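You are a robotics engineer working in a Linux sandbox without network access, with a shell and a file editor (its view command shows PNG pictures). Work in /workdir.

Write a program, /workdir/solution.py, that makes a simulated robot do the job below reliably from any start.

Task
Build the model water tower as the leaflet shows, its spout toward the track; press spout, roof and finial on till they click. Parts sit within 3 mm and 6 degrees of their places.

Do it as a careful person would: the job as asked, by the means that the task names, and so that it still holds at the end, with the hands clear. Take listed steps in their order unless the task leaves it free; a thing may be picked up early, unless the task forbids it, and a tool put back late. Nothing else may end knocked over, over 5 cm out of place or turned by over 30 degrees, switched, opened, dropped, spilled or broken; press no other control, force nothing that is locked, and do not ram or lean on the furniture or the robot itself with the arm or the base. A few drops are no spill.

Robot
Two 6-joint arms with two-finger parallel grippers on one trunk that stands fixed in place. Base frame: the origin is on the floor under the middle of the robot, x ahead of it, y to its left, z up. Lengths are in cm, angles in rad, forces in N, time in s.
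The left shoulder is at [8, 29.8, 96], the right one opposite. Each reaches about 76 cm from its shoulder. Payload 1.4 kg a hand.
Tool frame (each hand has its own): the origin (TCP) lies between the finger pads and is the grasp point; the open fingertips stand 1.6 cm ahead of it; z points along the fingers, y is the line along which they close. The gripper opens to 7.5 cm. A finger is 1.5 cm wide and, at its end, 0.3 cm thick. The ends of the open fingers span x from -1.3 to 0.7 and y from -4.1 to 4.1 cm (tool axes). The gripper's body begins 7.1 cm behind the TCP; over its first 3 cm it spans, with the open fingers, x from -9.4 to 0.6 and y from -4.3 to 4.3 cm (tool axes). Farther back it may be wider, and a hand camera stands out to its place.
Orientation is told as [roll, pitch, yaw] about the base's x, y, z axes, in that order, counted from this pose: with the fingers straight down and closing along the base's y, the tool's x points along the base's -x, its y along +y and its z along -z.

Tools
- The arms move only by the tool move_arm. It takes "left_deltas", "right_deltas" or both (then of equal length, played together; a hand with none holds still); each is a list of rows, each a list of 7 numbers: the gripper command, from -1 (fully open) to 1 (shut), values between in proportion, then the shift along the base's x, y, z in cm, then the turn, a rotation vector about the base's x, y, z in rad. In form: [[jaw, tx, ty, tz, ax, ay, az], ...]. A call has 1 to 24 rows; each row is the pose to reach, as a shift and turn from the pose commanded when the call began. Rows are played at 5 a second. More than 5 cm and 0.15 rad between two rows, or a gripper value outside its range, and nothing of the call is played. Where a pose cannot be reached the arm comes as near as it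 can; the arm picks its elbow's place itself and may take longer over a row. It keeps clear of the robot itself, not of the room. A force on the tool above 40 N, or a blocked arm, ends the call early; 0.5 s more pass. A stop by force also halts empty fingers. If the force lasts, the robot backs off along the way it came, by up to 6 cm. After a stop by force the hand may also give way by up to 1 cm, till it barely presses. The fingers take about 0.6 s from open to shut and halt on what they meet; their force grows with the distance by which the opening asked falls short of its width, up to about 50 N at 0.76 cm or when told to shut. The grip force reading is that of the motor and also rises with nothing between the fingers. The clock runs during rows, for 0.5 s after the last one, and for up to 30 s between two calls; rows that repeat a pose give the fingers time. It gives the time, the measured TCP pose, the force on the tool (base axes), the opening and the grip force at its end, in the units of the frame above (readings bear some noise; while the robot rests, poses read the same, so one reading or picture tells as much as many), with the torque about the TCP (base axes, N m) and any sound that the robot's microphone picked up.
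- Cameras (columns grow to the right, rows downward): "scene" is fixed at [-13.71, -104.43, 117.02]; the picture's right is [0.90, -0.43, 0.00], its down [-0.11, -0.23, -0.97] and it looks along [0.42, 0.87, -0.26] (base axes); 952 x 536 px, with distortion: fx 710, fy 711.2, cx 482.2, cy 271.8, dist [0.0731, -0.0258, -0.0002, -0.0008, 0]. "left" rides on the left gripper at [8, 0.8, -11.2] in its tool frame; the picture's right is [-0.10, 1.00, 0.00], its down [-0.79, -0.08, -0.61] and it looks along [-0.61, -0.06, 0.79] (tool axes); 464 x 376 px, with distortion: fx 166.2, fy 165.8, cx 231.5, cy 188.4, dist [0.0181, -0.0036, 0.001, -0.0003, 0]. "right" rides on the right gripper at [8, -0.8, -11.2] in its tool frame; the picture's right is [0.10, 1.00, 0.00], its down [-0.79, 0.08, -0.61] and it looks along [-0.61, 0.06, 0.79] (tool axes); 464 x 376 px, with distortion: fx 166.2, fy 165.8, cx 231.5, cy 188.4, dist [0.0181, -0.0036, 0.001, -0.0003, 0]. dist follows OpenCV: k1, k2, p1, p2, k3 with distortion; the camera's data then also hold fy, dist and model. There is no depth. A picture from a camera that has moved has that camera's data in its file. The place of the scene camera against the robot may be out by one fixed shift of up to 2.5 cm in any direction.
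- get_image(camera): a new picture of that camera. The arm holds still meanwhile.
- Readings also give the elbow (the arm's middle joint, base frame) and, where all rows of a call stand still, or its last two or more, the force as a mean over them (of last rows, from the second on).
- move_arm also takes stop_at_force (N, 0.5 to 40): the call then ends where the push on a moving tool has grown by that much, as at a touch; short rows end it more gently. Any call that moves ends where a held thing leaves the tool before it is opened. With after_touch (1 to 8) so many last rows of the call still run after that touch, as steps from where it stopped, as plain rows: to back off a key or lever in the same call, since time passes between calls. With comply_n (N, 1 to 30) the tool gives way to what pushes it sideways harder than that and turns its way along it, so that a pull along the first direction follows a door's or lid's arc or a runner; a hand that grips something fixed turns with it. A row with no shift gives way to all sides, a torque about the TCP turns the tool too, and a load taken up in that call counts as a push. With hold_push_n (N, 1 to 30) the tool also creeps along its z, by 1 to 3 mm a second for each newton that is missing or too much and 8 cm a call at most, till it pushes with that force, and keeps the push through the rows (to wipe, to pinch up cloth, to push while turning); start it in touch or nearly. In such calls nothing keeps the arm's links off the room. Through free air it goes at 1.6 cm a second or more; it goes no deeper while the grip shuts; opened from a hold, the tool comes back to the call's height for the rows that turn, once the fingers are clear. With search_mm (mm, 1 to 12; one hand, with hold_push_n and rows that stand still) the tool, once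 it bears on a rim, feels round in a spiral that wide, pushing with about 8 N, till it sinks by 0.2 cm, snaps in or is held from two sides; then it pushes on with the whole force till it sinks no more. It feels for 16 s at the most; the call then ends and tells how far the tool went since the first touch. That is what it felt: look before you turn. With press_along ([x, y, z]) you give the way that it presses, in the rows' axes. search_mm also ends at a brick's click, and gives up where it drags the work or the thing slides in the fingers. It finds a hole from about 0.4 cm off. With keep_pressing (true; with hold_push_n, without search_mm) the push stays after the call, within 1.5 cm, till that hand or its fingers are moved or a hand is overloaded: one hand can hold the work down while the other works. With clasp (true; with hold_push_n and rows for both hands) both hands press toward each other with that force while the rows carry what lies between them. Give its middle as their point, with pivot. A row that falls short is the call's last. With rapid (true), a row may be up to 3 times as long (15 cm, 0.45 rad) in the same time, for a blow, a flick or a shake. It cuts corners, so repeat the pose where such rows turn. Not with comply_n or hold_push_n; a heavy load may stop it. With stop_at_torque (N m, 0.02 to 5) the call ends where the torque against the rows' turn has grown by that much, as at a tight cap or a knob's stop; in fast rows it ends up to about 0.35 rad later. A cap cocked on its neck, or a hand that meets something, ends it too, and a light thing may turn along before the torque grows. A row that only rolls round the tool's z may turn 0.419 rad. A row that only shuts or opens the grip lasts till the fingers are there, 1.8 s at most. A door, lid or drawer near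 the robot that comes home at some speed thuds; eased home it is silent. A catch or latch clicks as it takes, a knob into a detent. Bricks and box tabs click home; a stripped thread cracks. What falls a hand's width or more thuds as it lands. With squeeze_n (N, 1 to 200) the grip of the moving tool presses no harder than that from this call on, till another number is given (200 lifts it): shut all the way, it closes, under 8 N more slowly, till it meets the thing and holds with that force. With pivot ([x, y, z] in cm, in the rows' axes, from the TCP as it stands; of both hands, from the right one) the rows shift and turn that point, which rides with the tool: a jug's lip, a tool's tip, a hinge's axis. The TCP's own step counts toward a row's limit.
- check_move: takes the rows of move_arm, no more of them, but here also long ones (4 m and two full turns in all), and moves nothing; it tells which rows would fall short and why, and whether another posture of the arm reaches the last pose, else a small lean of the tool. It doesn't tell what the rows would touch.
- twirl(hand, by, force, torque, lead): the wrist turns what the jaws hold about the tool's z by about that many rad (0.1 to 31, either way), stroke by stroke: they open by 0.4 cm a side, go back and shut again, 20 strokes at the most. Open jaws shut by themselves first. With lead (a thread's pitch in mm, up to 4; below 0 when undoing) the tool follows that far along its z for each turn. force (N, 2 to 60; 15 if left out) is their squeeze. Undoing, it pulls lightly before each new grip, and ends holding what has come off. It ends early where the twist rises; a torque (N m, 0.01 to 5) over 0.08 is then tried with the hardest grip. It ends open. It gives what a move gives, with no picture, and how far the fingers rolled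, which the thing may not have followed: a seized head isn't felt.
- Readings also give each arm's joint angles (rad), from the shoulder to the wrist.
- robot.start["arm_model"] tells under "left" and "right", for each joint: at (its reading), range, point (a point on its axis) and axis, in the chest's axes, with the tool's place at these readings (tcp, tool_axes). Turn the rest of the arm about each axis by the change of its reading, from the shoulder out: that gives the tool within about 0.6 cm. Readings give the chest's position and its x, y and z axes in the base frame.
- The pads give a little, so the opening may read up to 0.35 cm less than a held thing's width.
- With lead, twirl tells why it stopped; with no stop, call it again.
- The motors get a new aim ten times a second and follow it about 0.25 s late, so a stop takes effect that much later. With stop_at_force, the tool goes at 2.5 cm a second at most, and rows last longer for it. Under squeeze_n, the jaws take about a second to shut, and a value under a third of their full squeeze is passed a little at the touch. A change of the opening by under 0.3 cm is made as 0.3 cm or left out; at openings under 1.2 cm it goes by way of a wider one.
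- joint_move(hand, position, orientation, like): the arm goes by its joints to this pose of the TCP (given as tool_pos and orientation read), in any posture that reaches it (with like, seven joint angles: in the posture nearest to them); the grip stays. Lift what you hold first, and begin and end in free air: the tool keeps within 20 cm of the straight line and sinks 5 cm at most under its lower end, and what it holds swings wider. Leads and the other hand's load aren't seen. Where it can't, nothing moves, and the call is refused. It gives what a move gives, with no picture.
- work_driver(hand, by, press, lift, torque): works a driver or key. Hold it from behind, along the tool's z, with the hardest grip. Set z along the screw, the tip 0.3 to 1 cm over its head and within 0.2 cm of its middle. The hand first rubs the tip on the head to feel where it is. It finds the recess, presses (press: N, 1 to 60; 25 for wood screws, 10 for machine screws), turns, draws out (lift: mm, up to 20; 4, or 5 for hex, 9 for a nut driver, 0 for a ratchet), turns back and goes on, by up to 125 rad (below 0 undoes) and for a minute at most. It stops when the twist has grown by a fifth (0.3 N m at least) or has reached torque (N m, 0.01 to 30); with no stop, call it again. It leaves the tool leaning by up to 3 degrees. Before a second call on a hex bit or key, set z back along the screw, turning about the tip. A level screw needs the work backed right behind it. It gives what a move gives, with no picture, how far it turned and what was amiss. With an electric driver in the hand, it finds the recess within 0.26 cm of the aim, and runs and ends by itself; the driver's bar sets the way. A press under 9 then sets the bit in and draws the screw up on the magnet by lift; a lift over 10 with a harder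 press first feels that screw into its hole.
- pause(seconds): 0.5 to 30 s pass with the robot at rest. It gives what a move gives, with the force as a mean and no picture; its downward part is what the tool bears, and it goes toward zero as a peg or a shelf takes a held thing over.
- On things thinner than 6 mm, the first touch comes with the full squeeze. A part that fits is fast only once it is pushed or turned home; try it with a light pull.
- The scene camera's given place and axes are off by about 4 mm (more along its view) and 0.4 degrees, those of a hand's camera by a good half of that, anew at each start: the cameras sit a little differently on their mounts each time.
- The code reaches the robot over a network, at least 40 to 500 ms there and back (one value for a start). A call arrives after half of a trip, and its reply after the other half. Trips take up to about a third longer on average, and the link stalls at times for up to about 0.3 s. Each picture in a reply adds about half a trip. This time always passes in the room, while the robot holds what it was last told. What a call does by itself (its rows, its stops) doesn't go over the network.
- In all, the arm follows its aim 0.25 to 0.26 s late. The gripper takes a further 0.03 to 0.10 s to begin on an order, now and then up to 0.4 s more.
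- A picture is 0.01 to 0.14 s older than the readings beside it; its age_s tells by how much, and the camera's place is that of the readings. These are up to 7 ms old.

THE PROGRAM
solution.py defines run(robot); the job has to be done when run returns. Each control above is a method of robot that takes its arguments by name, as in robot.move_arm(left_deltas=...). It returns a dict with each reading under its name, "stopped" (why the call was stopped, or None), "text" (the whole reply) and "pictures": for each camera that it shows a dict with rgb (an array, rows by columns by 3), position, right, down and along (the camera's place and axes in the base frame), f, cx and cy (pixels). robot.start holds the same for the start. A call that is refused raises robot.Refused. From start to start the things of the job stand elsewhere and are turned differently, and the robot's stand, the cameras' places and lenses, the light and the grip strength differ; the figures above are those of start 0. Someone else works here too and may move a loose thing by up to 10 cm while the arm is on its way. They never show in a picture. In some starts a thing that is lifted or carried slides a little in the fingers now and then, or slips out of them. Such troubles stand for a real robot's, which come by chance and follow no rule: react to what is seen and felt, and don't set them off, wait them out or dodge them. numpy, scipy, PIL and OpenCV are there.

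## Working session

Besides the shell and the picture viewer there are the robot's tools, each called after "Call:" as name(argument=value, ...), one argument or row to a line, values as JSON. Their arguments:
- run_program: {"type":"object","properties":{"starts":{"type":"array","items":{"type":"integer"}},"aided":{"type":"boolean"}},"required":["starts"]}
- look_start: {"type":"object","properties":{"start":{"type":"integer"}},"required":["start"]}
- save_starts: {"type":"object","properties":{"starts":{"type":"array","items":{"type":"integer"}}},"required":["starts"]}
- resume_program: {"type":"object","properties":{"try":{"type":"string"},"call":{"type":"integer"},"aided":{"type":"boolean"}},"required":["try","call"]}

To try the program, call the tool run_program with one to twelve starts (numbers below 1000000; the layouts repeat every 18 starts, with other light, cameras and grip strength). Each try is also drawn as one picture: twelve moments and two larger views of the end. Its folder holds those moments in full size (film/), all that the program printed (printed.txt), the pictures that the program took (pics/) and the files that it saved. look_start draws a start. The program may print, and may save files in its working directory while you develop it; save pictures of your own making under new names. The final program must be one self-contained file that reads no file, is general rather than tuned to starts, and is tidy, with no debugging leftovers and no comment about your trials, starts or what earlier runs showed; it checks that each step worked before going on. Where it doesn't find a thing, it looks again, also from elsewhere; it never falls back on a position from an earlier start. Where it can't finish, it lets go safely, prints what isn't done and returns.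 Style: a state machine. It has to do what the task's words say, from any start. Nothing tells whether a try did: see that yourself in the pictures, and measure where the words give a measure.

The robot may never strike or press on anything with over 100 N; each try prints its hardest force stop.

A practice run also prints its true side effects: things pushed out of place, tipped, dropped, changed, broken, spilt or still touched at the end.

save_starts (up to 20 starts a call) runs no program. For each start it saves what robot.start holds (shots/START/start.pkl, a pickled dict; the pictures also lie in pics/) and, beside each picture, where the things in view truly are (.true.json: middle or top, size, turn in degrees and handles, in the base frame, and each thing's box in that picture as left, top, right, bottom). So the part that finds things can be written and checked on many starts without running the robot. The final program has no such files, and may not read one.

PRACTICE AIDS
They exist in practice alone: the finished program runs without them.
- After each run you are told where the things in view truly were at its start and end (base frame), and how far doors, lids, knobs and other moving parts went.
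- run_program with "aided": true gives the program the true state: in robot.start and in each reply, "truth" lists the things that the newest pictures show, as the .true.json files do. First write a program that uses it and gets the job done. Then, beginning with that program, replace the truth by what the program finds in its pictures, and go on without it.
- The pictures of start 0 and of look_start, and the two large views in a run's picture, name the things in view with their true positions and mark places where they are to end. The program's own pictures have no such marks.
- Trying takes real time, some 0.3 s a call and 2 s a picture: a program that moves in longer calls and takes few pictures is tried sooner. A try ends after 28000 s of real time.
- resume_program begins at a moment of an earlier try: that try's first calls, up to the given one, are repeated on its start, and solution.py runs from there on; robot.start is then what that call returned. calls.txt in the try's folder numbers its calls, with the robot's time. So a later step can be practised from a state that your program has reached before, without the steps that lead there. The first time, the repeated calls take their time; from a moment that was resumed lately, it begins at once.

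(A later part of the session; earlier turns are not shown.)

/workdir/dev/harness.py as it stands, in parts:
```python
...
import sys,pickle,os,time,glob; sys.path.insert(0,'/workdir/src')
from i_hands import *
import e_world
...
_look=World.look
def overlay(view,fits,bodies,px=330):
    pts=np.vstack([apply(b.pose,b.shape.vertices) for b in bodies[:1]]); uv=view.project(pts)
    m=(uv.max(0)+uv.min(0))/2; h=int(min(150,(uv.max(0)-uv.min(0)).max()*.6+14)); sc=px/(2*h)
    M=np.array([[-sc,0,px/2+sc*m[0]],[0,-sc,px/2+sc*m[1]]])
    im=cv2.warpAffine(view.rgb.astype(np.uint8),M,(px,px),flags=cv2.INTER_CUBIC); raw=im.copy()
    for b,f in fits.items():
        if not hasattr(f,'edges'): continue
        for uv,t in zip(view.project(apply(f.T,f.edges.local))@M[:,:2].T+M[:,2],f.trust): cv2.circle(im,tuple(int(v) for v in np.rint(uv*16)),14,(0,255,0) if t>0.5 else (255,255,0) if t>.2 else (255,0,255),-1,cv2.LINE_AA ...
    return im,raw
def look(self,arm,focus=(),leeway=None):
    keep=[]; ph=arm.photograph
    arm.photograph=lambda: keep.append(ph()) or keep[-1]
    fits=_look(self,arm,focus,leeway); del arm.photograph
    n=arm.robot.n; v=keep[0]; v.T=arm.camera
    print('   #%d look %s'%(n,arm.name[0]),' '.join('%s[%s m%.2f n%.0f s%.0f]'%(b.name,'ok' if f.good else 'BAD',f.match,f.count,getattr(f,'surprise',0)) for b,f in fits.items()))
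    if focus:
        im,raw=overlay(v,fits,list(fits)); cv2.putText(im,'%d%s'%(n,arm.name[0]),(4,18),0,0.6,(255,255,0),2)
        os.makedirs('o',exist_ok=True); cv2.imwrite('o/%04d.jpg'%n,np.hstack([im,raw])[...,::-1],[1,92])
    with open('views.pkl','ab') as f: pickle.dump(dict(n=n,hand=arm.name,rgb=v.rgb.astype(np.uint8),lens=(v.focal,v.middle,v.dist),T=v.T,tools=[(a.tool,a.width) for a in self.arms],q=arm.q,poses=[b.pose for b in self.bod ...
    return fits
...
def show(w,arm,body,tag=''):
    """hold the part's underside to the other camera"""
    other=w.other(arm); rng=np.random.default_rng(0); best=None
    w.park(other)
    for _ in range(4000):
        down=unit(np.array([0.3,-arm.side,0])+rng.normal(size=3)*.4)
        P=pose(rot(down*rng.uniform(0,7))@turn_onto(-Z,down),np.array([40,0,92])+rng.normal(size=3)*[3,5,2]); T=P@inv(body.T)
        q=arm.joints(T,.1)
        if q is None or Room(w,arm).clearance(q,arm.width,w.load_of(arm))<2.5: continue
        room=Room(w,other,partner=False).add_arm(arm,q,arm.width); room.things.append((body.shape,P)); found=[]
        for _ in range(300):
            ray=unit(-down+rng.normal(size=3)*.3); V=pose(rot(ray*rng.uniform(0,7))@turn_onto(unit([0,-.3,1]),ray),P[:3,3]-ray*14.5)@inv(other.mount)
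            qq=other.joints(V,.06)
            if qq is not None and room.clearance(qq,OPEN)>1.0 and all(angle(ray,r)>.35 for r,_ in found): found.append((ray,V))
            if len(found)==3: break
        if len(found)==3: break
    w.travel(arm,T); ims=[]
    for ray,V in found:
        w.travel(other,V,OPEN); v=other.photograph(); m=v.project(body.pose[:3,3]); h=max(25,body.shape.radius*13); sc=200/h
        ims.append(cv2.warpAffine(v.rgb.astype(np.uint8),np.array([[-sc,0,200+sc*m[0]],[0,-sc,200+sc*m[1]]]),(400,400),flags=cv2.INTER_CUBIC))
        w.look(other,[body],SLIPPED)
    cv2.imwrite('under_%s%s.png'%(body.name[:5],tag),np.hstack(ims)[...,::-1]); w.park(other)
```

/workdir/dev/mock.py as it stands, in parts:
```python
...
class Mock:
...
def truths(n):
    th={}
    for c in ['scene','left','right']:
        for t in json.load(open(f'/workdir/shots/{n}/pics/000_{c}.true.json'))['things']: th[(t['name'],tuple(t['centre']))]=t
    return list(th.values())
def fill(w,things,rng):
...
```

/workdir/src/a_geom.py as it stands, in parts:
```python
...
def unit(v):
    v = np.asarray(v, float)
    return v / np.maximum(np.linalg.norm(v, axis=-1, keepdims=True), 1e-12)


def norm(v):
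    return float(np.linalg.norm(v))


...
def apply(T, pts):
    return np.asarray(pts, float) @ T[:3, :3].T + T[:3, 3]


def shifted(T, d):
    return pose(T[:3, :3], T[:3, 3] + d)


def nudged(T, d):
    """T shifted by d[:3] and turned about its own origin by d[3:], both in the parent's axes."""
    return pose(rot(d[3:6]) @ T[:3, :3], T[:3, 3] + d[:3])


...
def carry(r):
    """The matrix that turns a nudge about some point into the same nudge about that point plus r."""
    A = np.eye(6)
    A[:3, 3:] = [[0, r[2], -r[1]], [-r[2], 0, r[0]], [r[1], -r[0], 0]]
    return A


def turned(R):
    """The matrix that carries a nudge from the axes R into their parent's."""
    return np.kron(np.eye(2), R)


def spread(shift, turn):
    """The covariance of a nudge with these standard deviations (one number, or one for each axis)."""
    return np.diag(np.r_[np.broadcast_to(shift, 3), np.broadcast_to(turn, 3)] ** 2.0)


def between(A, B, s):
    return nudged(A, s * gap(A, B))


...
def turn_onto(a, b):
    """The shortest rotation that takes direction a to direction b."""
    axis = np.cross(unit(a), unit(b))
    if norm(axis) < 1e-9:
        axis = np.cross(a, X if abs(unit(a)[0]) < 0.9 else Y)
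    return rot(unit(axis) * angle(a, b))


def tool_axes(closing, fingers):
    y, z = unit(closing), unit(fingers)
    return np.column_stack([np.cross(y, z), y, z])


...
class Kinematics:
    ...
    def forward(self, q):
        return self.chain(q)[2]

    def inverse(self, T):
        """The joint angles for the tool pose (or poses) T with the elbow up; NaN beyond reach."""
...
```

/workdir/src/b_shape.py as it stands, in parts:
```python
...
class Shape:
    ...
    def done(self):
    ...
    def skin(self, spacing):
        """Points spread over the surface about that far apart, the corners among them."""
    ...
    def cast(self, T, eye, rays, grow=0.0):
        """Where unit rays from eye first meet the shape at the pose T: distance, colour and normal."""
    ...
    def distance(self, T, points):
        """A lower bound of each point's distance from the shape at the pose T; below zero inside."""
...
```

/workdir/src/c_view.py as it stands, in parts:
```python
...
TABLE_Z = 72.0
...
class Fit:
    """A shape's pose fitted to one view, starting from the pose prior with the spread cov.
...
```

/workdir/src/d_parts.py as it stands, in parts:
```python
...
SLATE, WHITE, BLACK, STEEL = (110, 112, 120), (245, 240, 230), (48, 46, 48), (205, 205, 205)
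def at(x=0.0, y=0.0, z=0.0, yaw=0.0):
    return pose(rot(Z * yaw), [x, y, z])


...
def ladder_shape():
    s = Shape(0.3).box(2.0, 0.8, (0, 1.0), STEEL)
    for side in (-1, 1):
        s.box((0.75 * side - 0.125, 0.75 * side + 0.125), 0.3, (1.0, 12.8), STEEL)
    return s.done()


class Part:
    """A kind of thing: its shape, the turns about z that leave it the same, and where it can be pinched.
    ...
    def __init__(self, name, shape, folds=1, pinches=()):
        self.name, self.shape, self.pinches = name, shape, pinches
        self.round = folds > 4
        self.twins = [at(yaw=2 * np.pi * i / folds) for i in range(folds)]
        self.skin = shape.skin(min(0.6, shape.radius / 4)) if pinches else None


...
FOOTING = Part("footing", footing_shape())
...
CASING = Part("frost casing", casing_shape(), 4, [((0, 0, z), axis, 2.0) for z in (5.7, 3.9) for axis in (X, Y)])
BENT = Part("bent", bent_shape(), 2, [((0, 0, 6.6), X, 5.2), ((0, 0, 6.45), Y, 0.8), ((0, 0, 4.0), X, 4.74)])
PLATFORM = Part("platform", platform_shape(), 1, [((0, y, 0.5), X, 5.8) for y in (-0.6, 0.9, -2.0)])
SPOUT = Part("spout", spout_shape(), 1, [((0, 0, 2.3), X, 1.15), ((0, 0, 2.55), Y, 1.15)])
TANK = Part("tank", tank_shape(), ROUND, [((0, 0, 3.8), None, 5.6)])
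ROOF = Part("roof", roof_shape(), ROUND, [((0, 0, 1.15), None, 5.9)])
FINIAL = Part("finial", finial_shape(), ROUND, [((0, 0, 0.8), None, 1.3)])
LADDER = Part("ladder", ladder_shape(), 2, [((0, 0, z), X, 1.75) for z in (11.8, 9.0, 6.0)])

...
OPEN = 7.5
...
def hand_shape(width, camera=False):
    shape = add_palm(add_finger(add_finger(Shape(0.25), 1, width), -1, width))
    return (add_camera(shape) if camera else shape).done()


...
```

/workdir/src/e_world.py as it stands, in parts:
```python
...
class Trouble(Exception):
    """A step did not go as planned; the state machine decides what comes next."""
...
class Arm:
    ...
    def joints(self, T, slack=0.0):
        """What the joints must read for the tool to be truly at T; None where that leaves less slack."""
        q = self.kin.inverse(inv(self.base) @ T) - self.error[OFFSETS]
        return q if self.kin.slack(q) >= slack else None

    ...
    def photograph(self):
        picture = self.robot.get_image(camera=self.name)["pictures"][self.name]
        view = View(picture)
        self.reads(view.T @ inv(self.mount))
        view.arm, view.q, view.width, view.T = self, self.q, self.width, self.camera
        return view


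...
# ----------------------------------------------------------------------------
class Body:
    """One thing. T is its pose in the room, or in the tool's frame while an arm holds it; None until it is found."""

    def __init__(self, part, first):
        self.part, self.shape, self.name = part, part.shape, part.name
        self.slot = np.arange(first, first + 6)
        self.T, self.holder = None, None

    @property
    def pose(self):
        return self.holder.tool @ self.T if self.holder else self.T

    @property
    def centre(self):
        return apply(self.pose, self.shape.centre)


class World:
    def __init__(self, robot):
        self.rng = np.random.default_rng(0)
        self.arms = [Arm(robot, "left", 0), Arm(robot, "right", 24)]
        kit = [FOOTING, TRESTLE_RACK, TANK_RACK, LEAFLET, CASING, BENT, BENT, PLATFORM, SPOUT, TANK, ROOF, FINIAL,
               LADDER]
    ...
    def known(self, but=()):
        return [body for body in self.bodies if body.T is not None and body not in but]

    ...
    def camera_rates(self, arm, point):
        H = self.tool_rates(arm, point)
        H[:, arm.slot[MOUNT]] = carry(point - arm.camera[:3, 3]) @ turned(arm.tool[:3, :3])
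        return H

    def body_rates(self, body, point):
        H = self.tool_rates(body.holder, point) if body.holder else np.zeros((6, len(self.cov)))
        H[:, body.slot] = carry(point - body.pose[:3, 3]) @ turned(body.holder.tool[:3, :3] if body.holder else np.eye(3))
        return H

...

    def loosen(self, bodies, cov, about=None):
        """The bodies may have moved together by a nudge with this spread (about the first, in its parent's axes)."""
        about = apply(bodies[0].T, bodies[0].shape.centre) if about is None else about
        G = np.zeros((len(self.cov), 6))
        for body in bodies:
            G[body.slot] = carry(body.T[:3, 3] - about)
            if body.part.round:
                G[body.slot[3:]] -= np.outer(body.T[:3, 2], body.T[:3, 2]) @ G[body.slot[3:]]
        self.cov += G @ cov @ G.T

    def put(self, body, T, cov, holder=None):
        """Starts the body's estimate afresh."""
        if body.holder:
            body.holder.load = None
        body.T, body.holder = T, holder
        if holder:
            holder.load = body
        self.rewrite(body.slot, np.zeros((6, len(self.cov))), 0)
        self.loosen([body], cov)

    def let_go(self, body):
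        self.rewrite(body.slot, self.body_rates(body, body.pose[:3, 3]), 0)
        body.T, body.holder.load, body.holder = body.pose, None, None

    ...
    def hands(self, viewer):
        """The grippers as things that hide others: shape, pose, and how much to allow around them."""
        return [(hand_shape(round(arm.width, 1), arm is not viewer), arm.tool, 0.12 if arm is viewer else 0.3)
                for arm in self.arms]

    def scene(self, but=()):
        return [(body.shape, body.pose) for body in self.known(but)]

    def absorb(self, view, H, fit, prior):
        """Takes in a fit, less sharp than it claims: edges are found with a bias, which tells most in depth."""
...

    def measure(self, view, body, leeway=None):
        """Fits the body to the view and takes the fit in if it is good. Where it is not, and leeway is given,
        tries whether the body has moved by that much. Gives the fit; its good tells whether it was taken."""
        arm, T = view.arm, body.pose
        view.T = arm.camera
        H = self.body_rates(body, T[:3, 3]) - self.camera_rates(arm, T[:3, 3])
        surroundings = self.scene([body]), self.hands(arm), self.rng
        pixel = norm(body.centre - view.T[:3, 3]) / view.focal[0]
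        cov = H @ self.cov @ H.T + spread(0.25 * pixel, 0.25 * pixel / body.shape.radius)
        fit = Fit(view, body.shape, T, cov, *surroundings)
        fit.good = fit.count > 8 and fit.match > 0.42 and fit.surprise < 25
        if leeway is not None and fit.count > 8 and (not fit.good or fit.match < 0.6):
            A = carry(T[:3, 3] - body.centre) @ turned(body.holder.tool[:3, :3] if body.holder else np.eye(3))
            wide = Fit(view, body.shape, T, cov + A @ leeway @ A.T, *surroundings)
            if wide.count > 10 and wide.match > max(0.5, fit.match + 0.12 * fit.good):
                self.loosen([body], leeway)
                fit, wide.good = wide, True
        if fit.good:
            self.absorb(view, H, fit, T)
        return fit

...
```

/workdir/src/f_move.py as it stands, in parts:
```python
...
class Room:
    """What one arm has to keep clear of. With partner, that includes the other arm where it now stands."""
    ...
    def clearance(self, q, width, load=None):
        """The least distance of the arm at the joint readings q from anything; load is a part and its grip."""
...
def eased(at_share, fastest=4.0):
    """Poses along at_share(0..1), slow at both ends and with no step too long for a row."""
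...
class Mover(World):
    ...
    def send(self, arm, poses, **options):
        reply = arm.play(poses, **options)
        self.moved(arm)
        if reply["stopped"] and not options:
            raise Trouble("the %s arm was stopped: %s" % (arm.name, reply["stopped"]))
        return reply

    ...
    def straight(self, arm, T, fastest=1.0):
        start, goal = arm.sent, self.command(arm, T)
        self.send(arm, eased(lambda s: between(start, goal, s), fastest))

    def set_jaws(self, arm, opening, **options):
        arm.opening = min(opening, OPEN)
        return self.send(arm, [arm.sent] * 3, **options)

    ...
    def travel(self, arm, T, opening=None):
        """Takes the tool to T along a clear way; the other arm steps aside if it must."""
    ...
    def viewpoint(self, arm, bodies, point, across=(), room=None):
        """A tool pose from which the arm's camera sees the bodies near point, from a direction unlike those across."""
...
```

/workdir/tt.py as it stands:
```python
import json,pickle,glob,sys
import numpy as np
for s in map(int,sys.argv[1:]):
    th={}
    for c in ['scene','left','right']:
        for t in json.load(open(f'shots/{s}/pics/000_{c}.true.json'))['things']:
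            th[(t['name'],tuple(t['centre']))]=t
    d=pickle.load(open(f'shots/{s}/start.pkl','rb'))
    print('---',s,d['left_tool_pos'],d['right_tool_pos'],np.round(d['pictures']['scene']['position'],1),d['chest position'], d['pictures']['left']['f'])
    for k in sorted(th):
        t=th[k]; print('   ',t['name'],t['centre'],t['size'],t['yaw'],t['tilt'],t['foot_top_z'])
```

View /workdir/m.png

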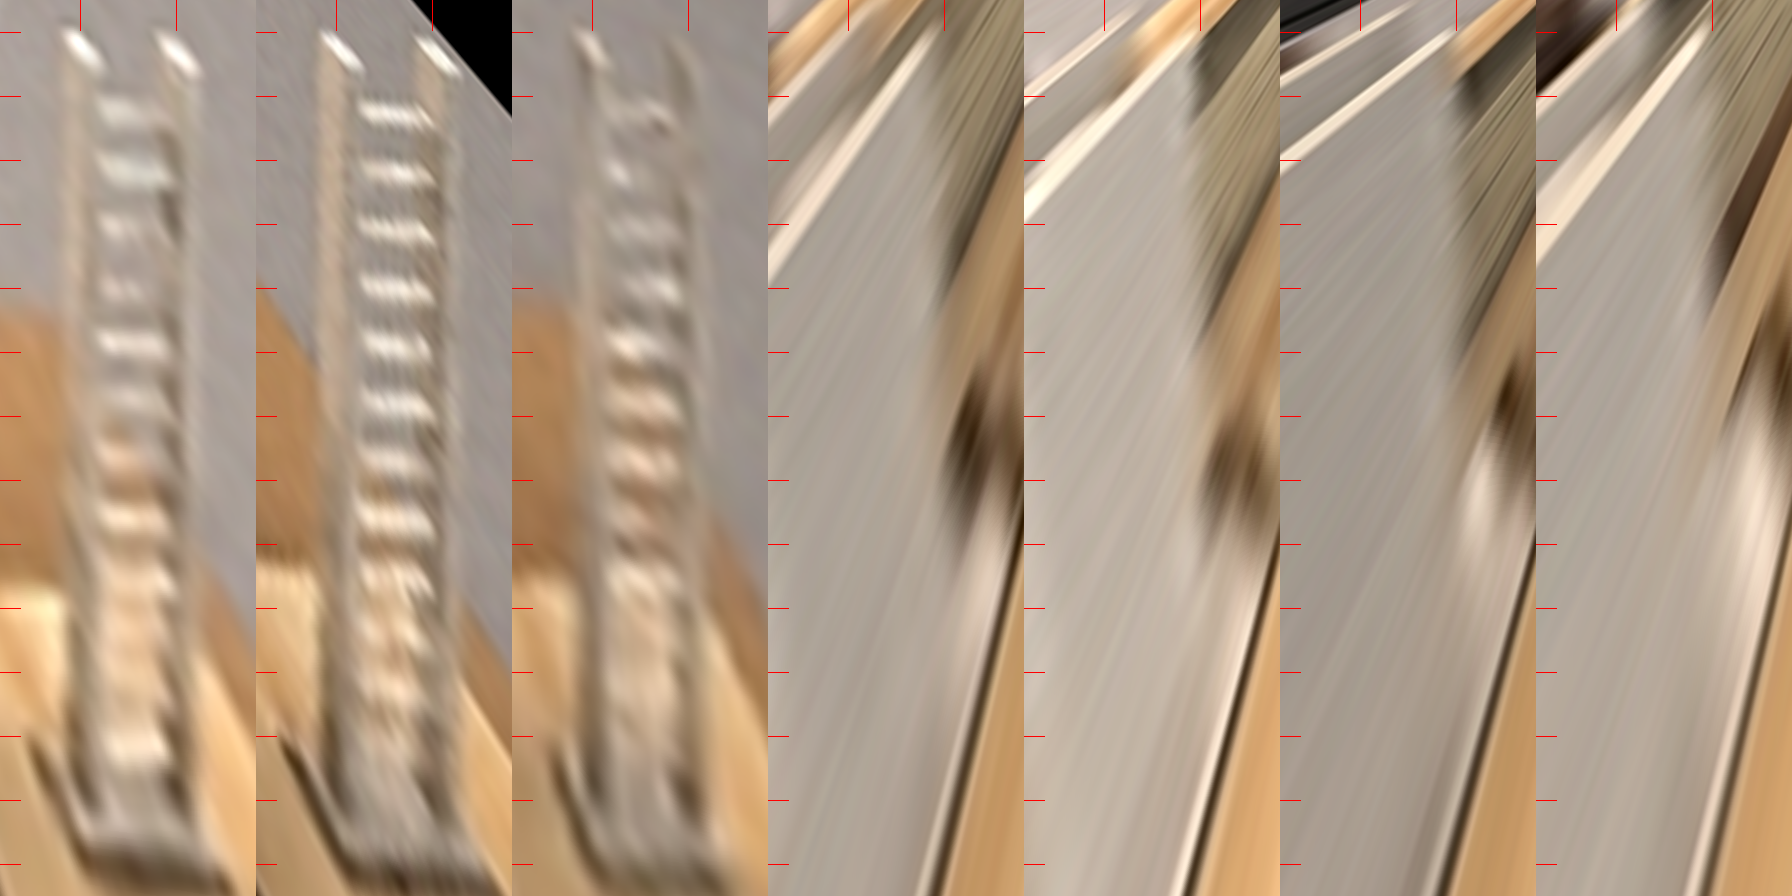

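```bash
cd /workdir; python - <<'E'
import re
p='src/d_parts.py'; s=open(p).read()
s=s.replace('''        s.box((0.75 * side - 0.125, 0.75 * side + 0.125), 0.3, (1.0, 12.8), STEEL)
    return s.done()
''','''        s.box((0.72 * side - 0.125, 0.72 * side + 0.125), 0.3, (1.0, 12.8), STEEL)
    return s.done()


def resting_poses(shape, twins):
    """The poses in which a shape can lie on level ground with its middle over the origin,
    each with the tilt that it takes to tip it over; the steadiest first."""
    hull, middle = ConvexHull(shape.vertices), shape.skin(shape.radius / 10).mean(0)
    found = []
    for plane in hull.equations:
        down = plane[:3]
        if all(max(twin[:3, :3] @ down @ -T[2, :3] for twin in twins) < 0.985 for T, _ in found):
            R = turn_onto(down, -Z)
            points = (shape.vertices - middle) @ R.T
            height = -points[:, 2].min()
            foot = ConvexHull(points[points[:, 2] < 0.02 - height, :2])
            margin = math.atan2(-foot.equations[:, 2].max(), height)
            if margin > 0.04:
                found.append((pose(R, height * Z - R @ middle), margin))
    return sorted(found, key=lambda rest: -rest[1])
''')
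s=s.replace('''        self.skin = shape.skin(min(0.6, shape.radius / 4)) if pinches else None
''','''        if pinches:
            self.skin = shape.skin(min(0.6, shape.radius / 4))
            self.rests = resting_poses(shape, self.twins)
''')
s=s.replace('''LADDER = Part("ladder", ladder_shape(), 2, [((0, 0, z), X, 1.75) for z in (11.8, 9.0, 6.0)])''','''LADDER = Part("ladder", ladder_shape(), 2, [((0, 0, z), X, 1.7) for z in (11.8, 9.0, 6.0)] + [((0.7, 0, 12.0), Y, 0.3)])''')
open(p,'w').write(s)

p='src/e_world.py'; s=open(p).read()
s=s.replace('''class Body:
    """One thing. T is its pose in the room, or in the tool's frame while an arm holds it; None until it is found."""
''','''SLID = spread([0.3, 0.3, 0.01], [0.001, 0.001, 0.04])
BUMPED = spread([0.5, 0.5, 0.2], [0.08, 0.08, 0.12])
SLIPPED = spread([0.3, 0.08, 0.3], [0.03, 0.15, 0.03])
ROCKED = spread(0.08, 0.03)


class Body:
    """One thing. T is its pose in the room, or in the tool's frame while an arm holds it; None until it is found.
    base is the body that it is plugged into, and with which it moves."""
''')
s=s.replace("self.T, self.holder = None, None","self.T, self.holder, self.base = None, None, None")
s=s.replace('''        return apply(self.pose, self.shape.centre)

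''','''        return apply(self.pose, self.shape.centre)

    @property
    def leeway(self):
        """How it may have moved, if it is not seen where it was."""
        return SLIPPED if self.holder else ROCKED if self.base else BUMPED if self.part.pinches else SLID

''',1)
s=s.replace('''    def loosen(self, bodies, cov, about=None):
        """The bodies may have moved together by a nudge with this spread (about the first, in its parent's axes)."""
        about = apply(bodies[0].T, bodies[0].shape.centre) if about is None else about
        G = np.zeros((len(self.cov), 6))
        for body in bodies:
            G[body.slot] = carry(body.T[:3, 3] - about)
            if body.part.round:
                G[body.slot[3:]] -= np.outer(body.T[:3, 2], body.T[:3, 2]) @ G[body.slot[3:]]
        self.cov += G @ cov @ G.T
''','''    def stack(self, body):
        """The body with all that is plugged into it."""
        return [body] + [rider for other in self.known() if other.base is body for rider in self.stack(other)]

    def loosen(self, body, cov):
        """The body's stack may have moved by a nudge with this spread (about its middle, in its parent's axes)."""
        about = apply(body.T, body.shape.centre)
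        G = np.zeros((len(self.cov), 6))
        for rider in self.stack(body):
            G[rider.slot] = carry(rider.T[:3, 3] - about)
            if rider.part.round:
                G[rider.slot[3:]] -= np.outer(rider.T[:3, 2], rider.T[:3, 2]) @ G[rider.slot[3:]]
        self.cov += G @ cov @ G.T
''')
s=s.replace("body.T, body.holder = T, holder\n","body.T, body.holder, body.base = T, holder, None\n")
s=s.replace("self.loosen([body], cov)","self.loosen(body, cov)")
a=s.index("    def measure(self, view, body, leeway=None):")
s=s[:a]+'''    def measure(self, view, body):
        """Fits the body to the view and takes the fit in if it is good; where it is not, tries whether the body
        has moved within its leeway. Gives the fit; its good tells whether it was taken."""
        arm, T = view.arm, body.pose
        view.T = arm.camera
        H = self.body_rates(body, T[:3, 3]) - self.camera_rates(arm, T[:3, 3])
        surroundings = self.scene([body]), self.hands(arm), self.rng
        pixel = norm(body.centre - view.T[:3, 3]) / view.focal[0]
        cov = H @ self.cov @ H.T + spread(0.25 * pixel, 0.25 * pixel / body.shape.radius)
        fit = Fit(view, body.shape, T, cov, *surroundings)
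        fit.good = fit.count > 8 and fit.match > 0.42 and fit.surprise < 25
        if fit.count > 8 and (not fit.good or fit.match < 0.6):
            A = carry(T[:3, 3] - body.centre) @ turned(body.holder.tool[:3, :3] if body.holder else np.eye(3))
            wide = Fit(view, body.shape, T, cov + A @ body.leeway @ A.T, *surroundings)
            if wide.count > 10 and wide.match > max(0.5, fit.match + 0.12 * fit.good):
                self.loosen(body, body.leeway)
                fit, wide.good = wide, True
        if fit.good:
            self.absorb(view, H, fit, T)
        return fit

    def look(self, arm, focus=()):
        """A picture by the arm's camera, fitted to the landmarks and the bodies in focus; gives the latter's fits."""
        view = arm.photograph()
        landmarks = [body for body in self.bodies[:3] if body.T is not None]
        landmarks = sorted(landmarks, key=lambda body: norm(body.centre - view.T[:3, 3]))[:2]
        fits = {body: self.measure(view, body) for body in dict.fromkeys(landmarks + list(focus)) if body.T is not None}
        return {body: fits[body] for body in focus if body in fits}
'''
open(p,'w').write(s)
p='dev/harness.py'; s=open(p).read()
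s=s.replace("def look(self,arm,focus=(),leeway=None):","def look(self,arm,focus=()):").replace("_look(self,arm,focus,leeway)","_look(self,arm,focus)").replace("w.look(other,[body],SLIPPED)","w.look(other,[body])")
s=s.replace("for b in bodies[:1]])","for b in bodies[-1:]])").replace("if focus:\n","if fits:\n")
s=s.replace("from i_hands import *","from k_job import *")
open(p,'w').write(s)
E
cat > src/g_grasp.py <<'E'
from f_move import *
from scipy import ndimage

# ----------------------------------------------------------------------------
# Which hand takes a part how, and where it must be set down on the way to change the grip
# ----------------------------------------------------------------------------
STAND_OFF = 3.5
LIFT = 2.5 * Z
HAND_CORNERS = hand_shape(3.0, True).vertices


@lru_cache(maxsize=None)
def grips_of(part):
    """All ways to hold a part: the tool's pose in the part's frame, the width there, and a cost."""
    found = []
    for rank, (point, axis, width) in enumerate(part.pinches):
        for closing in [X] if axis is None else [axis, -axis][:1 + (len(part.twins) == 1 or point[0] != 0)]:
            for lean in np.radians(np.arange(-180, 180, 6)):
                fingers = rot(closing * lean) @ -Z
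                for depth, extra in ((0.6, 0.0), (1.2, 0.6)):
                    T = pose(tool_axes(closing, fingers), point - depth * fingers)
                    if hand_shape(width + 0.3).distance(T, part.skin).min() > 0.04:
                        found.append((T, width, extra + 0.3 * rank))
    return found


class Spot:
    """A pose T at which a part is taken or left; entry is the shift by which it comes and goes.

    cost[arm, grip, twin] starts as a hopeful guess and is made exact, where needed, by verify.
    """

    def __init__(self, plan, T, entry=LIFT, toll=0.0):
        self.plan, self.T, self.entry, self.toll = plan, T, entry, toll
        self.tools = tools = T @ plan.twins[None] @ plan.grips[:, None]
        backed, raised = tools.copy(), tools.copy()
        backed[..., :3, 3] -= STAND_OFF * tools[..., :3, 2]
        raised[..., :3, 3] += entry
        lean = np.arccos(np.clip(-tools[..., 2, 2], -1, 1))
        above = lean < 1.7
        above[above] = (tools[above][:, 2, :3] @ HAND_CORNERS.T).min(-1) + tools[above][:, 2, 3] > TABLE_Z + 0.1
        self.cost = np.full((2,) + lean.shape, np.inf)
        for cost, arm in zip(self.cost, plan.arms):
            slack = arm.slack(np.stack([tools[above], backed[above], raised[above]])).min(0)
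            cost[above] = np.where(slack > 0.05, 0.6 * lean[above] ** 2 + 5 * np.maximum(0.28 - slack, 0), np.inf)
            for hold in plan.failed:
                if hold.arm is arm and norm(hold.tool[:3, 3] - T[:3, 3]) < 15:
                    cost += 4 * np.exp(-((tools - hold.tool) ** 2 * [8, 8, 8, 0.1]).sum((-1, -2)))
        self.openings = {}

    def verify(self, index):
        """Checks the hand against what stands around, and picks how far it opens there."""
        arm, room, T = self.plan.arms[index[0]], self.plan.rooms[index[0]], self.tools[index[1:]]
        width, best = self.plan.widths[index[1]], (np.inf, None)
        for margin, extra in ((0.85, 0.0), (0.5, 0.5), (0.3, 1.5)):
            opening = min(width + 2 * margin, OPEN)
            clear = room.clearance(arm.joints(T), opening)
            if clear > 0.08 and extra < best[0]:
                further = [(shifted(T, -s * STAND_OFF * T[:3, 2]), opening) for s in (0.5, 1)]
                further.append((shifted(T, self.entry), width))
                clear = min([clear] + [room.clearance(arm.joints(P, -1), w) for P, w in further])
                if clear > 0.08:
                    best = min(best, (extra + 2.5 * max(0.7 - clear, 0), opening))
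            if clear < -1 or best[0] <= extra:
                break
        self.cost[index] += best[0]
        self.openings[index] = best[1]


class Hold:
    """One hand's grip on a part at a spot. The part lies there at spot.T @ twin, the tool at that @ grip."""

    def __init__(self, spot, index):
        plan = spot.plan
        self.spot, self.arm, self.twin = spot, plan.arms[index[0]], plan.twins[index[2]]
        self.grip, self.width = plan.grips[index[1]], plan.widths[index[1]]
        self.tool, self.opening = spot.tools[index[1:]], spot.openings[index]


class Plan:
    """The search for the holds that bring a body, from where it lies or is held, to the pose seat."""

    def __init__(self, world, body, seat, entry, failed=()):
        self.world, self.body, self.arms, self.failed = world, body, world.arms, failed
        self.rooms = [Room(world, arm, [body], partner=False) for arm in world.arms]
        present = [(inv(body.T), body.holder.width, 0.0)] if body.holder else []
        self.grips, self.widths, self.costs = (np.array(column) for column in zip(*present + grips_of(body.part)))
        self.twins = np.array(body.part.twins)
        self.source, self.target = Spot(self, body.pose), Spot(self, seat, entry)
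        if body.holder:
            index = (world.arms.index(body.holder), 0, 0)
            self.source.cost[:] = np.inf
            self.source.cost[index], self.source.openings[index] = 0.0, None

    def best(self):
        """The holds (take, leave, take, leave, ...) of the best way; None if there is none."""
        holds, cost = self.route([], 1)
        if cost > 6:
            stations = self.stations()
            for legs in (2, 3, 4):
                if cost > 5 * legs - 4:
                    holds, cost = min((holds, cost), self.route(stations, legs), key=lambda way: way[1])
        self.cost = cost
        return holds

    def places(self):
        """Level places on the table or a rack with the most room around them, far apart."""
        racks = [body.centre[1] for body in self.world.bodies[1:3]]
        grid = np.mgrid[20:70:0.5, min(racks) - 14:max(racks) + 14:0.5].transpose(1, 2, 0)
        eye = np.array([45, np.mean(racks), 5000.0])
        rays = unit(np.dstack([grid, np.full(grid.shape[:2], TABLE_Z)]).reshape(-1, 3) - eye)
        depth = np.min([shape.cast(T, eye, rays)[0] for shape, T in self.world.scene([self.body])], axis=0)
        height = np.maximum(eye[2] + rays[:, 2] * depth, TABLE_Z).reshape(grid.shape[:2])
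        offsets = np.hypot(*np.mgrid[-24:25, -24:25]) / 2
        under = offsets < self.body.shape.radius + 0.6
        level = ndimage.maximum_filter(height, footprint=under) - ndimage.minimum_filter(height, footprint=under) < 0.25
        crowd = ndimage.grey_dilation(height, structure=-0.3 * offsets) - height
        cost = np.where(level & (height < TABLE_Z + 2.3), crowd + 0.06 * np.abs(grid[..., 0] - 38), np.inf)
        cost[(grid[..., 0] < 27) | (grid[..., 0] > 56) | (np.abs(grid[..., 1] - eye[1]) > np.ptp(racks) / 2 + 8)] = np.inf
        cost += 0.025 * np.abs(grid[..., 1]) + 1.0 * (height > TABLE_Z + 1.2)
        found = []
        while len(found) < 4 and cost.min() < np.inf:
            best = np.unravel_index(cost.argmin(), cost.shape)
            found.append(np.append(grid[best], height[best]))
            cost[np.linalg.norm(grid - grid[best], axis=-1) < 11] = np.inf
        return found

    def stations(self):
        part, spots = self.body.part, []
        for place in self.places():
            for rest, margin in part.rests:
                upright = abs(rest[2, 2]) > 0.99
                toll = 3 + 0.25 / margin + (part.round and not upright) * part.shape.radius
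                for yaw in np.arange(0, 2 * np.pi / (len(part.twins) if upright else 1) - 0.01, np.pi / 6):
                    spots.append(Spot(self, at(*place, yaw) @ rest, toll=toll))
        return spots

    def route(self, stations, legs):
        """The cheapest holds for so many carries, and their cost."""
        spots = [self.source] + stations + [self.target]
        best = np.array([spot.cost.min(-1).ravel() for spot in spots])
        tolls, grip_cost = np.array([spot.toll for spot in stations]), np.tile(self.costs, 2)
        regrip_cost = grip_cost.copy()
        if self.body.holder:
            regrip_cost[::len(self.grips)] = np.inf
        for _ in range(2500 if stations or legs == 1 else 0):
            held, trail = best[0] + grip_cost, []
            for _ in range(legs - 1):
                arriving = held + best[1:-1]
                leaving = (arriving.min(1) + tolls)[:, None] + best[1:-1] + regrip_cost
                held = leaving.min(0)
                trail.append((arriving.argmin(1), leaving.argmin(0)))
            node = int((held + best[-1]).argmin())
            total = held[node] + best[-1, node]
            if total == np.inf:
                break
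            steps = [(len(spots) - 1, node)]
            for came_by, came_from in trail[::-1]:
                station = came_from[node]
                steps += [(station + 1, node), (station + 1, came_by[station])]
                node = came_by[station]
            holds = []
            for i, node in [(0, node)] + steps[::-1]:
                index = divmod(int(node), len(self.grips))
                index += (int(spots[i].cost[index].argmin()),)
                if index not in spots[i].openings:
                    spots[i].verify(index)
                    best[i, node] = spots[i].cost[index[:2]].min()
                    break
                holds.append(Hold(spots[i], index))
            else:
                return holds, total
        return None, np.inf
E
cat > src/k_job.py <<'E'
from i_hands import *
E
cat > src/i_hands.py <<'E'
from g_grasp import *

# ----------------------------------------------------------------------------
# The leaflet's steps
# ----------------------------------------------------------------------------


class Step:
    """One part goes onto others: its origin comes to lie at point (in their frames), turned as the footing is.

    mouth is how deep the joint is, lean the side from which the part comes, click whether it is pressed on.
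    """

    def __init__(self, part, onto, point, mouth, lean=0.0, click=False):
        self.part, self.onto, self.point, self.mouth, self.click = part, onto, np.array(point, float), mouth, click
        self.entry = lean * Y + (mouth + 1.7) * Z
        self.body = None

    def bases(self, world):
        return [body for body in world.bodies if body.part is self.onto]

    def seat(self, world):
        return pose(world.bodies[0].T[:3, :3], np.mean([apply(base.T, self.point) for base in self.bases(world)], 0))


def leaflet_steps():
    return [Step(CASING, FOOTING, (0, 0, -0.8), 0.8),
            Step(BENT, FOOTING, (0, -2.1, -0.8), 0.8, lean=-1.2),
            Step(BENT, FOOTING, (0, 2.1, -0.8), 0.8, lean=1.2),
            Step(PLATFORM, BENT, (0, 0, 6.93), 0.62),
            Step(SPOUT, PLATFORM, (0, -3.9, 0.78), 0.87, click=True),
            Step(TANK, PLATFORM, (0, 0, 0.78), 0.72, lean=0.6),
            Step(ROOF, TANK, (0, 0, 4.26), 0.7, click=True),
            Step(FINIAL, ROOF, (0, 0, 3.04), 0.46, click=True),
            Step(LADDER, FOOTING, (0, 3.7, -0.8), 0.8, lean=2.0)]


# ----------------------------------------------------------------------------
# Taking a part, setting it down, and fitting it
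# ----------------------------------------------------------------------------
def backed(T, distance):
    return shifted(T, -distance * T[:3, 2])


class Hands(Mover):
    def settle(self, arm, command, lead_in=()):
        """Comes down to the command from a little above and from one side,
        which takes up the joints' play always the same way."""
        above = shifted(command, 0.25 * Z)
        aside = arm.kin.forward(arm.kin.inverse(above) + [0.007, 0, 0, 0, 0, 0])
        start = lead_in[-1] if lead_in else arm.sent
        rows = list(lead_in) + eased(lambda s: between(start, aside, s), 0.8)
        self.send(arm, rows + [aside, above, shifted(command, 0.1 * Z), command, command])

    def watch(self, arm, bodies, point):
        """Brings the other arm's camera to where it sees the bodies near point from another side."""
        other = self.other(arm)
        T = self.viewpoint(other, bodies, point, [point - arm.camera[:3, 3]])
        if T is not None:
            self.travel(other, T, OPEN)

    def look_both(self, arm, bodies):
        """Pictures by both hands; tells for each body whether either showed it."""
        fits = [self.look(viewer, bodies) for viewer in (self.other(arm), arm)]
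        return {body: any(found[body].good for found in fits) for body in bodies}

    def take(self, body, hold):
        arm = hold.arm

        def grasp():
            return body.pose @ hold.twin @ hold.grip

        self.travel(arm, backed(grasp(), STAND_OFF), hold.opening)
        if not self.look(arm, [body])[body].good:
            raise Trouble("the %s is not where it was" % body.name)
        self.straight(arm, backed(grasp(), 1.5))
        self.look(arm, [body])
        for _ in range(3):
            start, goal = arm.sent, nudged(arm.sent, gap(arm.tool, grasp()))
            self.send(arm, eased(lambda s: between(start, goal, s), 0.6) + [goal])
            self.look(arm, [body])
            print("  grasp error", gap(arm.tool, grasp()))  #DBG
            if norm(gap(arm.tool, grasp())[:3]) < 0.12:
                break
        held = inv(arm.tool) @ body.pose
        closing = (hold.twin @ hold.grip)[:3, 1]
        centred = pose(turn_onto(held[:3, :3] @ closing, Y)) @ held
        centred[1, 3] -= apply(centred @ hold.twin, hold.grip[:3, 3])[1]
        self.set_jaws(arm, 0, squeeze_n=15)
        print("  shut", arm.width, hold.width, arm.force)  #DBG
        self.set_jaws(arm, 0, squeeze_n=200)
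        print("  shut", arm.width, hold.width, arm.force)  #DBG
        self.put(body, centred, spread([0.12, 0.05, 0.12], [0.02, 0.04, 0.02]), arm)
        start = arm.sent
        self.send(arm, eased(lambda s: shifted(start, s * hold.spot.entry), 0.5))
        self.look(arm, [body])

    def release(self, body, opening):
        arm = body.holder
        self.let_go(body)
        self.set_jaws(arm, opening)
        self.loosen(body, spread(0.08, 0.03))
        start = arm.sent
        self.send(arm, eased(lambda s: backed(start, s * STAND_OFF), 0.7))

    def set_down(self, body, hold):
        arm = hold.arm

        def tool(height):
            return shifted(hold.spot.T, height * Z) @ hold.twin @ inv(body.T)

        self.travel(arm, tool(2.5))
        self.look(arm, [body])
        self.straight(arm, tool(0.6))
        self.look(arm, [body])
        self.settle(arm, nudged(arm.sent, gap(arm.tool, tool(0.25))))
        for _ in range(8):
            self.send(arm, [shifted(arm.sent, -0.12 * Z)] * 2)
            print("  lowering", gap(arm.sent, arm.read)[:3], arm.force, gap(tool(0), arm.tool))  #DBG
            if arm.read[2, 3] - arm.sent[2, 3] > 0.13:
                break
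        self.release(body, hold.opening)
        self.look(arm, [body])

    def fit(self, body, hold, step):
        arm, bases, footing = hold.arm, step.bases(self), self.bodies[0]

        def tool(shift):
            return shifted(step.seat(self), shift) @ hold.twin @ inv(body.T)

        def height():
            return body.pose[2, 3] - step.seat(self)[2, 3]

        self.travel(arm, tool(hold.spot.entry))
        self.watch(arm, bases + [body], step.seat(self)[:3, 3] + step.mouth * Z)
        self.look_both(arm, bases + [body])
        self.straight(arm, tool((step.mouth + 0.9) * Z))
        self.look_both(arm, bases + [body])
        self.settle(arm, nudged(arm.sent, gap(arm.tool, tool((step.mouth + 0.45) * Z))))
        self.look_both(arm, bases + [body])
        hover, gain, lead_in = arm.sent, 1.0, []
        lack = gap(arm.tool, tool((step.mouth + 0.25) * Z))
        for attempt in range(20):
            hover = nudged(hover, gain * lack)
            self.settle(arm, hover, lead_in)
            self.look_both(arm, bases + [body])
            lack, gain, lead_in = gap(arm.tool, tool((step.mouth + 0.25) * Z)), 0.6, []
            miss = norm((body.pose - step.seat(self))[:2, 3])
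            print("  hover", attempt, gap(np.eye(4), inv(step.seat(self)) @ body.pose @ inv(hold.twin)))  #DBG
            if miss > 0.09:
                continue
            free, level = height() - step.mouth, arm.read[2, 3]
            for over in (0.15, 0.4, 0.7):
                command = shifted(hover, -(free + over) * Z)
                self.send(arm, [between(arm.sent, command, 0.5), command])
                sunk = level - free - arm.read[2, 3]
                print("     over", over, "sunk %.2f" % sunk, arm.force)  #DBG
                if sunk > 0.3:
                    break
            self.loosen(body, spread(0.02, 0.006))
            self.loosen(footing, SLID / 100)
            if sunk > 0.3:
                break
            lead_in = [shifted(arm.sent, 0.7 * Z)]
        else:
            raise Trouble("the %s does not go in" % body.name)
        for over in (0.3, 0.55, 0.8, 1.05, 1.3)[:5 if step.click else 1]:
            command = shifted(hover, -(free + step.mouth + over) * Z)
            reply = self.send(arm, [between(arm.sent, command, 0.5), command])
            print("     home", over, "sunk %.2f" % (level - free - arm.read[2, 3]), arm.force)  #DBG
            if "click" in reply["text"]:
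                break
        self.loosen(body, spread(0.03, 0.01))
        self.look_both(arm, bases + [body])
        print("  pressed", gap(np.eye(4), inv(step.seat(self)) @ body.pose @ inv(hold.twin)))  #DBG
        self.send(arm, [shifted(arm.sent, (arm.read[2, 3] - arm.sent[2, 3]) * Z)] * 2)
        self.release(body, hold.opening)
        self.look_both(arm, bases + [body])
        print("  released", gap(np.eye(4), inv(step.seat(self)) @ body.pose @ inv(hold.twin)))  #DBG
        body.base, step.body = bases[0], body
E
cat > dev/t19.py <<'E'
from mock import *
from k_job import *
for p in (CASING,BENT,PLATFORM,SPOUT,TANK,ROOF,FINIAL,LADDER):
    print(p.name,len(grips_of(p)),[(T[2,:3].round(2).tolist(),round(np.degrees(m))) for T,m in p.rests])
for n in map(int,sys.argv[1:]):
    w=Hands(Mock(n)); fill(w,truths(n),np.random.default_rng(n)); out=[]
    for st in leaflet_steps():
        b=next(b for b in w.bodies if b.part is st.part and b.base is None); t=time.process_time()
        S=st.seat(w); p=Plan(w,b,S,S[:3,:3]@st.entry); h=p.best()
        out.append('%s:%s %.1f %.1fs'%(b.name[-6:],'NONE' if h is None else ''.join(x.arm.name[0] for x in h[::2]),p.cost,time.process_time()-t))
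        w.put(b,S,spread(.1,.01)); b.base=w.bodies[0]
    print(n,' | '.join(out),flush=True)
E
cd dev; export OMP_NUM_THREADS=1; time python t19.py 0 1 2 3 4 5 6 7 8 9 10 11 12 13 14 15 16 17
```

```text
frost casing 464 [([0.0, 1.0, 0.0], 45), ([0.0, 0.0, 1.0], 16), ([-0.0, 0.0, -1.0], 16)]
bent 251 [([0.0, 1.0, 0.0], 83), ([-1.0, 0.0, 0.0], 7), ([0.0, 0.0, 1.0], 5)]
platform 709 [([0.0, 0.0, 1.0], 81), ([0.0, -0.04, -1.0], 21), ([1.0, 0.0, 0.0], 7), ([-1.0, 0.0, 0.0], 7), ([0.0, -1.0, 0.0], 5), ([0.0, 1.0, 0.0], 5)]
spout 306 [([0.0, -1.0, 0.0], 29), ([0.0, 0.65, 0.76], 18), ([-0.0, -0.02, -1.0], 17), ([1.0, 0.0, 0.0], 15), ([-1.0, 0.0, 0.0], 14), ([0.0, 0.0, 1.0], 5)]
tank 120 [([-0.0, 0.0, -1.0], 49), ([0.0, 0.0, 1.0], 47), ([-0.98, 0.2, 0.0], 11)]
roof 120 [([0.0, 0.0, 1.0], 64), ([-0.0, 0.0, -1.0], 7), ([0.56, -0.83, 0.0], 7), ([-0.6, -0.12, -0.79], 7)]
finial 120 [([0.0, 0.0, 1.0], 33), ([0.2, 0.98, 0.0], 11)]
ladder 477 [([-0.0, 1.0, -0.02], 76), ([-1.0, 0.0, -0.01], 14), ([0.0, 0.0, 1.0], 3)]
0 casing:rr 6.4 1.3s | bent:l 0.1 0.0s | bent:l 0.5 0.0s | atform:l 3.3 0.1s | spout:lr 11.6 2.7s | tank:l 0.2 0.0s | roof:l 0.5 0.1s | finial:l 3.2 0.1s | ladder:NONE inf 1.2s
1 casing:r 0.1 0.0s | bent:l 0.3 0.0s | bent:r 0.1 0.0s | atform:NONE inf 0.3s | spout:NONE inf 0.2s | tank:l 0.2 0.0s | roof:l 0.8 0.7s | finial:l 3.2 0.0s | ladder:r 1.6 0.2sTraceback (most recent call last):
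  File "/workdir/dev/t19.py", line 9, in <module>
    S=st.seat(w); p=Plan(w,b,S,S[:3,:3]@st.entry); h=p.best()
                    ~~~~^^^^^^^^^^^^^^^^^^^^^^^^^
  File "/workdir/src/g_grasp.py", line 89, in __init__
    self.source, self.target = Spot(self, body.pose), Spot(self, seat, entry)
                               ~~~~^^^^^^^^^^^^^^^^^
  File "/workdir/src/g_grasp.py", line 35, in __init__
    self.tools = tools = T @ plan.twins[None] @ plan.grips[:, None]
                         ~~^~~~~~~~~~~~~~~~~~
ValueError: matmul: Input operand 0 does not have enough dimensions (has 0, gufunc core with signature (n?,k),(k,m?)->(n?,m?) requires 1)

real	0m11.885s
user	0m11.646s
sys	0m0.184s
```

```bash
cd /workdir; cat dev/t14.py dev/t15.py; python tt.py 0 1 2
```

```text
from mock import *
D=0.8
SE=[at(z=-D),at(y=-2.1,z=-D),at(y=2.1,z=-D),at(z=6.1),at(y=-3.9,z=6.9),at(z=6.9),at(z=11.15),at(z=14.1),at(y=3.7,z=-D)]
EN=[(0,0,2.5),(0,-1.2,2.5),(0,1.2,2.5),(0,0,2.5),(0,0,2.5),(0,0,2.5),(0,0,2.5),(0,0,2.5),(0,2,2.5)]
for n in range(18):
    w=Mover(Mock(n)); fill(w,truths(n),np.random.default_rng(n+int(sys.argv[1])))
    F=w.bodies[0].T; out=[]; t0=time.time()
    for b,S,e in zip(w.bodies[4:],SE,EN):
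        if b.T is None: continue
        rooms=[Room(w,a,[b],False) for a in w.arms]
        src=Spot(w,b,b.T,(0,0,2.5),rooms); dst=Spot(w,b,F@S,F[:3,:3]@e,rooms)
        r,c=cheapest_route(src,[],dst,1)
        tl=lambda h: np.degrees(np.arccos(-h.tool[2,2]))
        out.append('%s %s'%(b.name[-6:],'--------' if r is None else '%s%.0f/%.0f c%.1f'%(r[0].arm.name[0],tl(r[0]),tl(r[1]),c)))
        b.T=F@S
    print(n,'%.0fs'%(time.time()-t0),' | '.join(out))
from mock import *
n=int(sys.argv[1]); k=int(sys.argv[2])
exec(open('t14.py').read().split('for n in')[0])
w=Mover(Mock(n)); fill(w,truths(n),np.random.default_rng(n)); F=w.bodies[0].T
for b,S,e in list(zip(w.bodies[4:],SE,EN))[:k]: b.T=F@S
b,S,e=w.bodies[4+k],SE[k],EN[k]
rooms=[Room(w,a,[b],False) for a in w.arms]
G=grips_of(b.part); print(len(G.T))
for sp in (Spot(w,b,b.T,(0,0,2.5),rooms),Spot(w,b,F@S,F[:3,:3]@e,rooms)):
    print('cheap',np.isfinite(sp.cost).sum((1,2)))
    for i in map(tuple,np.argwhere(np.isfinite(sp.cost))): sp.verify(i)
    print('exact',np.isfinite(sp.cost).sum((1,2)))
    for a in (0,1):
        ok=np.isfinite(sp.cost[a]).any(1)
        print(a,[(round(G.width[i],1),int(np.degrees(np.arctan2(G.T[i][2,0],-G.T[i][2,2])))) for i in np.flatnonzero(ok)][:60].__repr__().replace('np.float64',''))
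    sp=Spot(w,b,sp.T,sp.entry,rooms)
    for i in list(map(tuple,np.argwhere(np.isfinite(sp.cost))))[::9]:
        print(i,G.width[i[1]],int(np.degrees(np.arctan2(G.T[i[1]][2,0],-G.T[i[1]][2,2]))),why(rooms[i[0]],w.arms[i[0]].joints(sp.tools[i[1:]]),G.width[i[1]]+1))
--- 0 [36.1, 26.51, 96.46] [29.08, -41.45, 96.52] [ -13.7 -104.4  117. ] [-0.0, 0.01, 96.01] 166.2
    frost casing [36.3, -27.0, 73.0] [2.0, 2.0, 6.9] -117.0 90 [72.0, 74.0]
    roof finial [51.3, 37.0, 73.2] [1.3, 1.3, 2.3] 170.0 90 [72.6, 73.9]
    tank parts rack [47.5, 36.6, 72.8] [19.0, 22.0, 1.6] -84.0 0 [72.0, 73.6]
    tank platform [42.0, 38.1, 74.2] [5.8, 7.7, 1.7] -98.0 12 [72.6, 75.8]
    tank roof [37.9, 26.2, 74.3] [5.9, 5.9, 3.5] 69.0 0 [72.6, 76.1]
    tower ladder [52.5, -18.5, 79.2] [2.0, 0.8, 12.8] -90.0 0 [72.8, 85.6]
    trestle bent [42.5, -8.5, 76.6] [5.2, 0.8, 7.6] -90.0 0 [72.8, 80.4]
    trestle bent [52.5, -8.5, 76.6] [5.2, 0.8, 7.6] -90.0 0 [72.8, 80.4]
    trestle parts rack [47.5, -13.0, 72.8] [19.0, 22.0, 1.6] -90.0 0 [72.0, 73.6]
    water spout [53.1, 29.2, 73.2] [1.2, 4.2, 3.3] -66.0 90 [72.6, 73.8]
    water tank [51.0, 43.3, 75.1] [5.6, 5.5, 5.0] -146.0 0 [72.6, 77.6]
    water tower footing [56.7, 13.3, 73.0] [15.0, 16.0, 2.0] -81.0 0 [72.0, 74.0]
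--- 1 [34.57, 19.1, 94.23] [28.02, -43.3, 100.7] [-10.  -70.2 119.4] [-0.01, 0.01, 95.98] 166.2
    frost casing [41.8, -21.4, 76.1] [2.0, 2.0, 6.9] -133.0 0 [72.6, 79.5]
    roof finial [44.1, 18.6, 72.6] [1.3, 1.3, 2.3] -138.0 90 [71.9, 73.4]
    tank parts rack [52.5, 31.0, 72.8] [19.0, 22.0, 1.6] -90.0 0 [72.0, 73.6]
    tank platform [40.9, 41.6, 73.6] [5.8, 7.7, 1.7] -91.0 17 [72.0, 75.3]
    tank roof [52.2, 23.0, 74.3] [5.9, 5.9, 3.5] 123.0 0 [72.6, 76.1]
    tower ladder [52.3, -23.6, 79.2] [2.0, 0.8, 12.8] -88.0 0 [72.8, 85.6]
    trestle bent [42.1, -13.9, 76.6] [5.2, 0.8, 7.6] -88.0 0 [72.8, 80.4]
    trestle bent [52.1, -13.6, 76.6] [5.2, 0.8, 7.6] -88.0 0 [72.8, 80.4]
    trestle parts rack [47.2, -18.3, 72.8] [19.0, 22.0, 1.6] -88.0 0 [72.0, 73.6]
    water spout [60.3, 41.3, 72.8] [1.2, 4.2, 3.3] 142.0 90 [72.0, 73.6]
    water tank [61.7, 34.2, 75.1] [5.6, 5.5, 5.0] 103.0 0 [72.6, 77.6]
    water tower footing [48.0, 6.1, 73.0] [15.0, 16.0, 2.0] 76.0 0 [72.0, 74.0]
--- 2 [29.02, 41.41, 97.6] [34.5, -24.66, 94.2] [ 12.7 -79.3 109.5] [0.0, 0.01, 95.98] 166.2
    frost casing [37.8, -33.9, 76.1] [2.0, 2.0, 6.9] 97.0 0 [72.6, 79.5]
    tank parts rack [45.5, 15.0, 72.8] [19.0, 22.0, 1.6] -106.0 0 [72.0, 73.6]
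    tank platform [40.8, 22.8, 74.4] [5.8, 7.7, 1.7] 88.0 0 [73.6, 75.3]
    tank roof [39.6, 5.6, 74.2] [5.9, 5.9, 3.5] 79.0 11 [71.8, 76.5]
    tower ladder [47.5, -38.5, 79.2] [2.0, 0.8, 12.8] -90.0 0 [72.8, 85.6]
    trestle bent [37.5, -28.5, 76.6] [5.2, 0.8, 7.6] -90.0 0 [72.8, 80.4]
    trestle bent [47.5, -28.5, 76.6] [5.2, 0.8, 7.6] -90.0 0 [72.8, 80.4]
    trestle parts rack [42.5, -33.0, 72.8] [19.0, 22.0, 1.6] -90.0 0 [72.0, 73.6]
    water spout [47.0, 21.6, 73.2] [1.2, 4.2, 3.3] -126.0 90 [72.6, 73.8]
    water tank [52.8, 18.1, 75.1] [5.6, 5.5, 5.0] -106.0 0 [72.6, 77.6]
    water tower footing [40.4, -8.3, 73.0] [15.0, 16.0, 2.0] -103.0 0 [72.0, 74.0]
```

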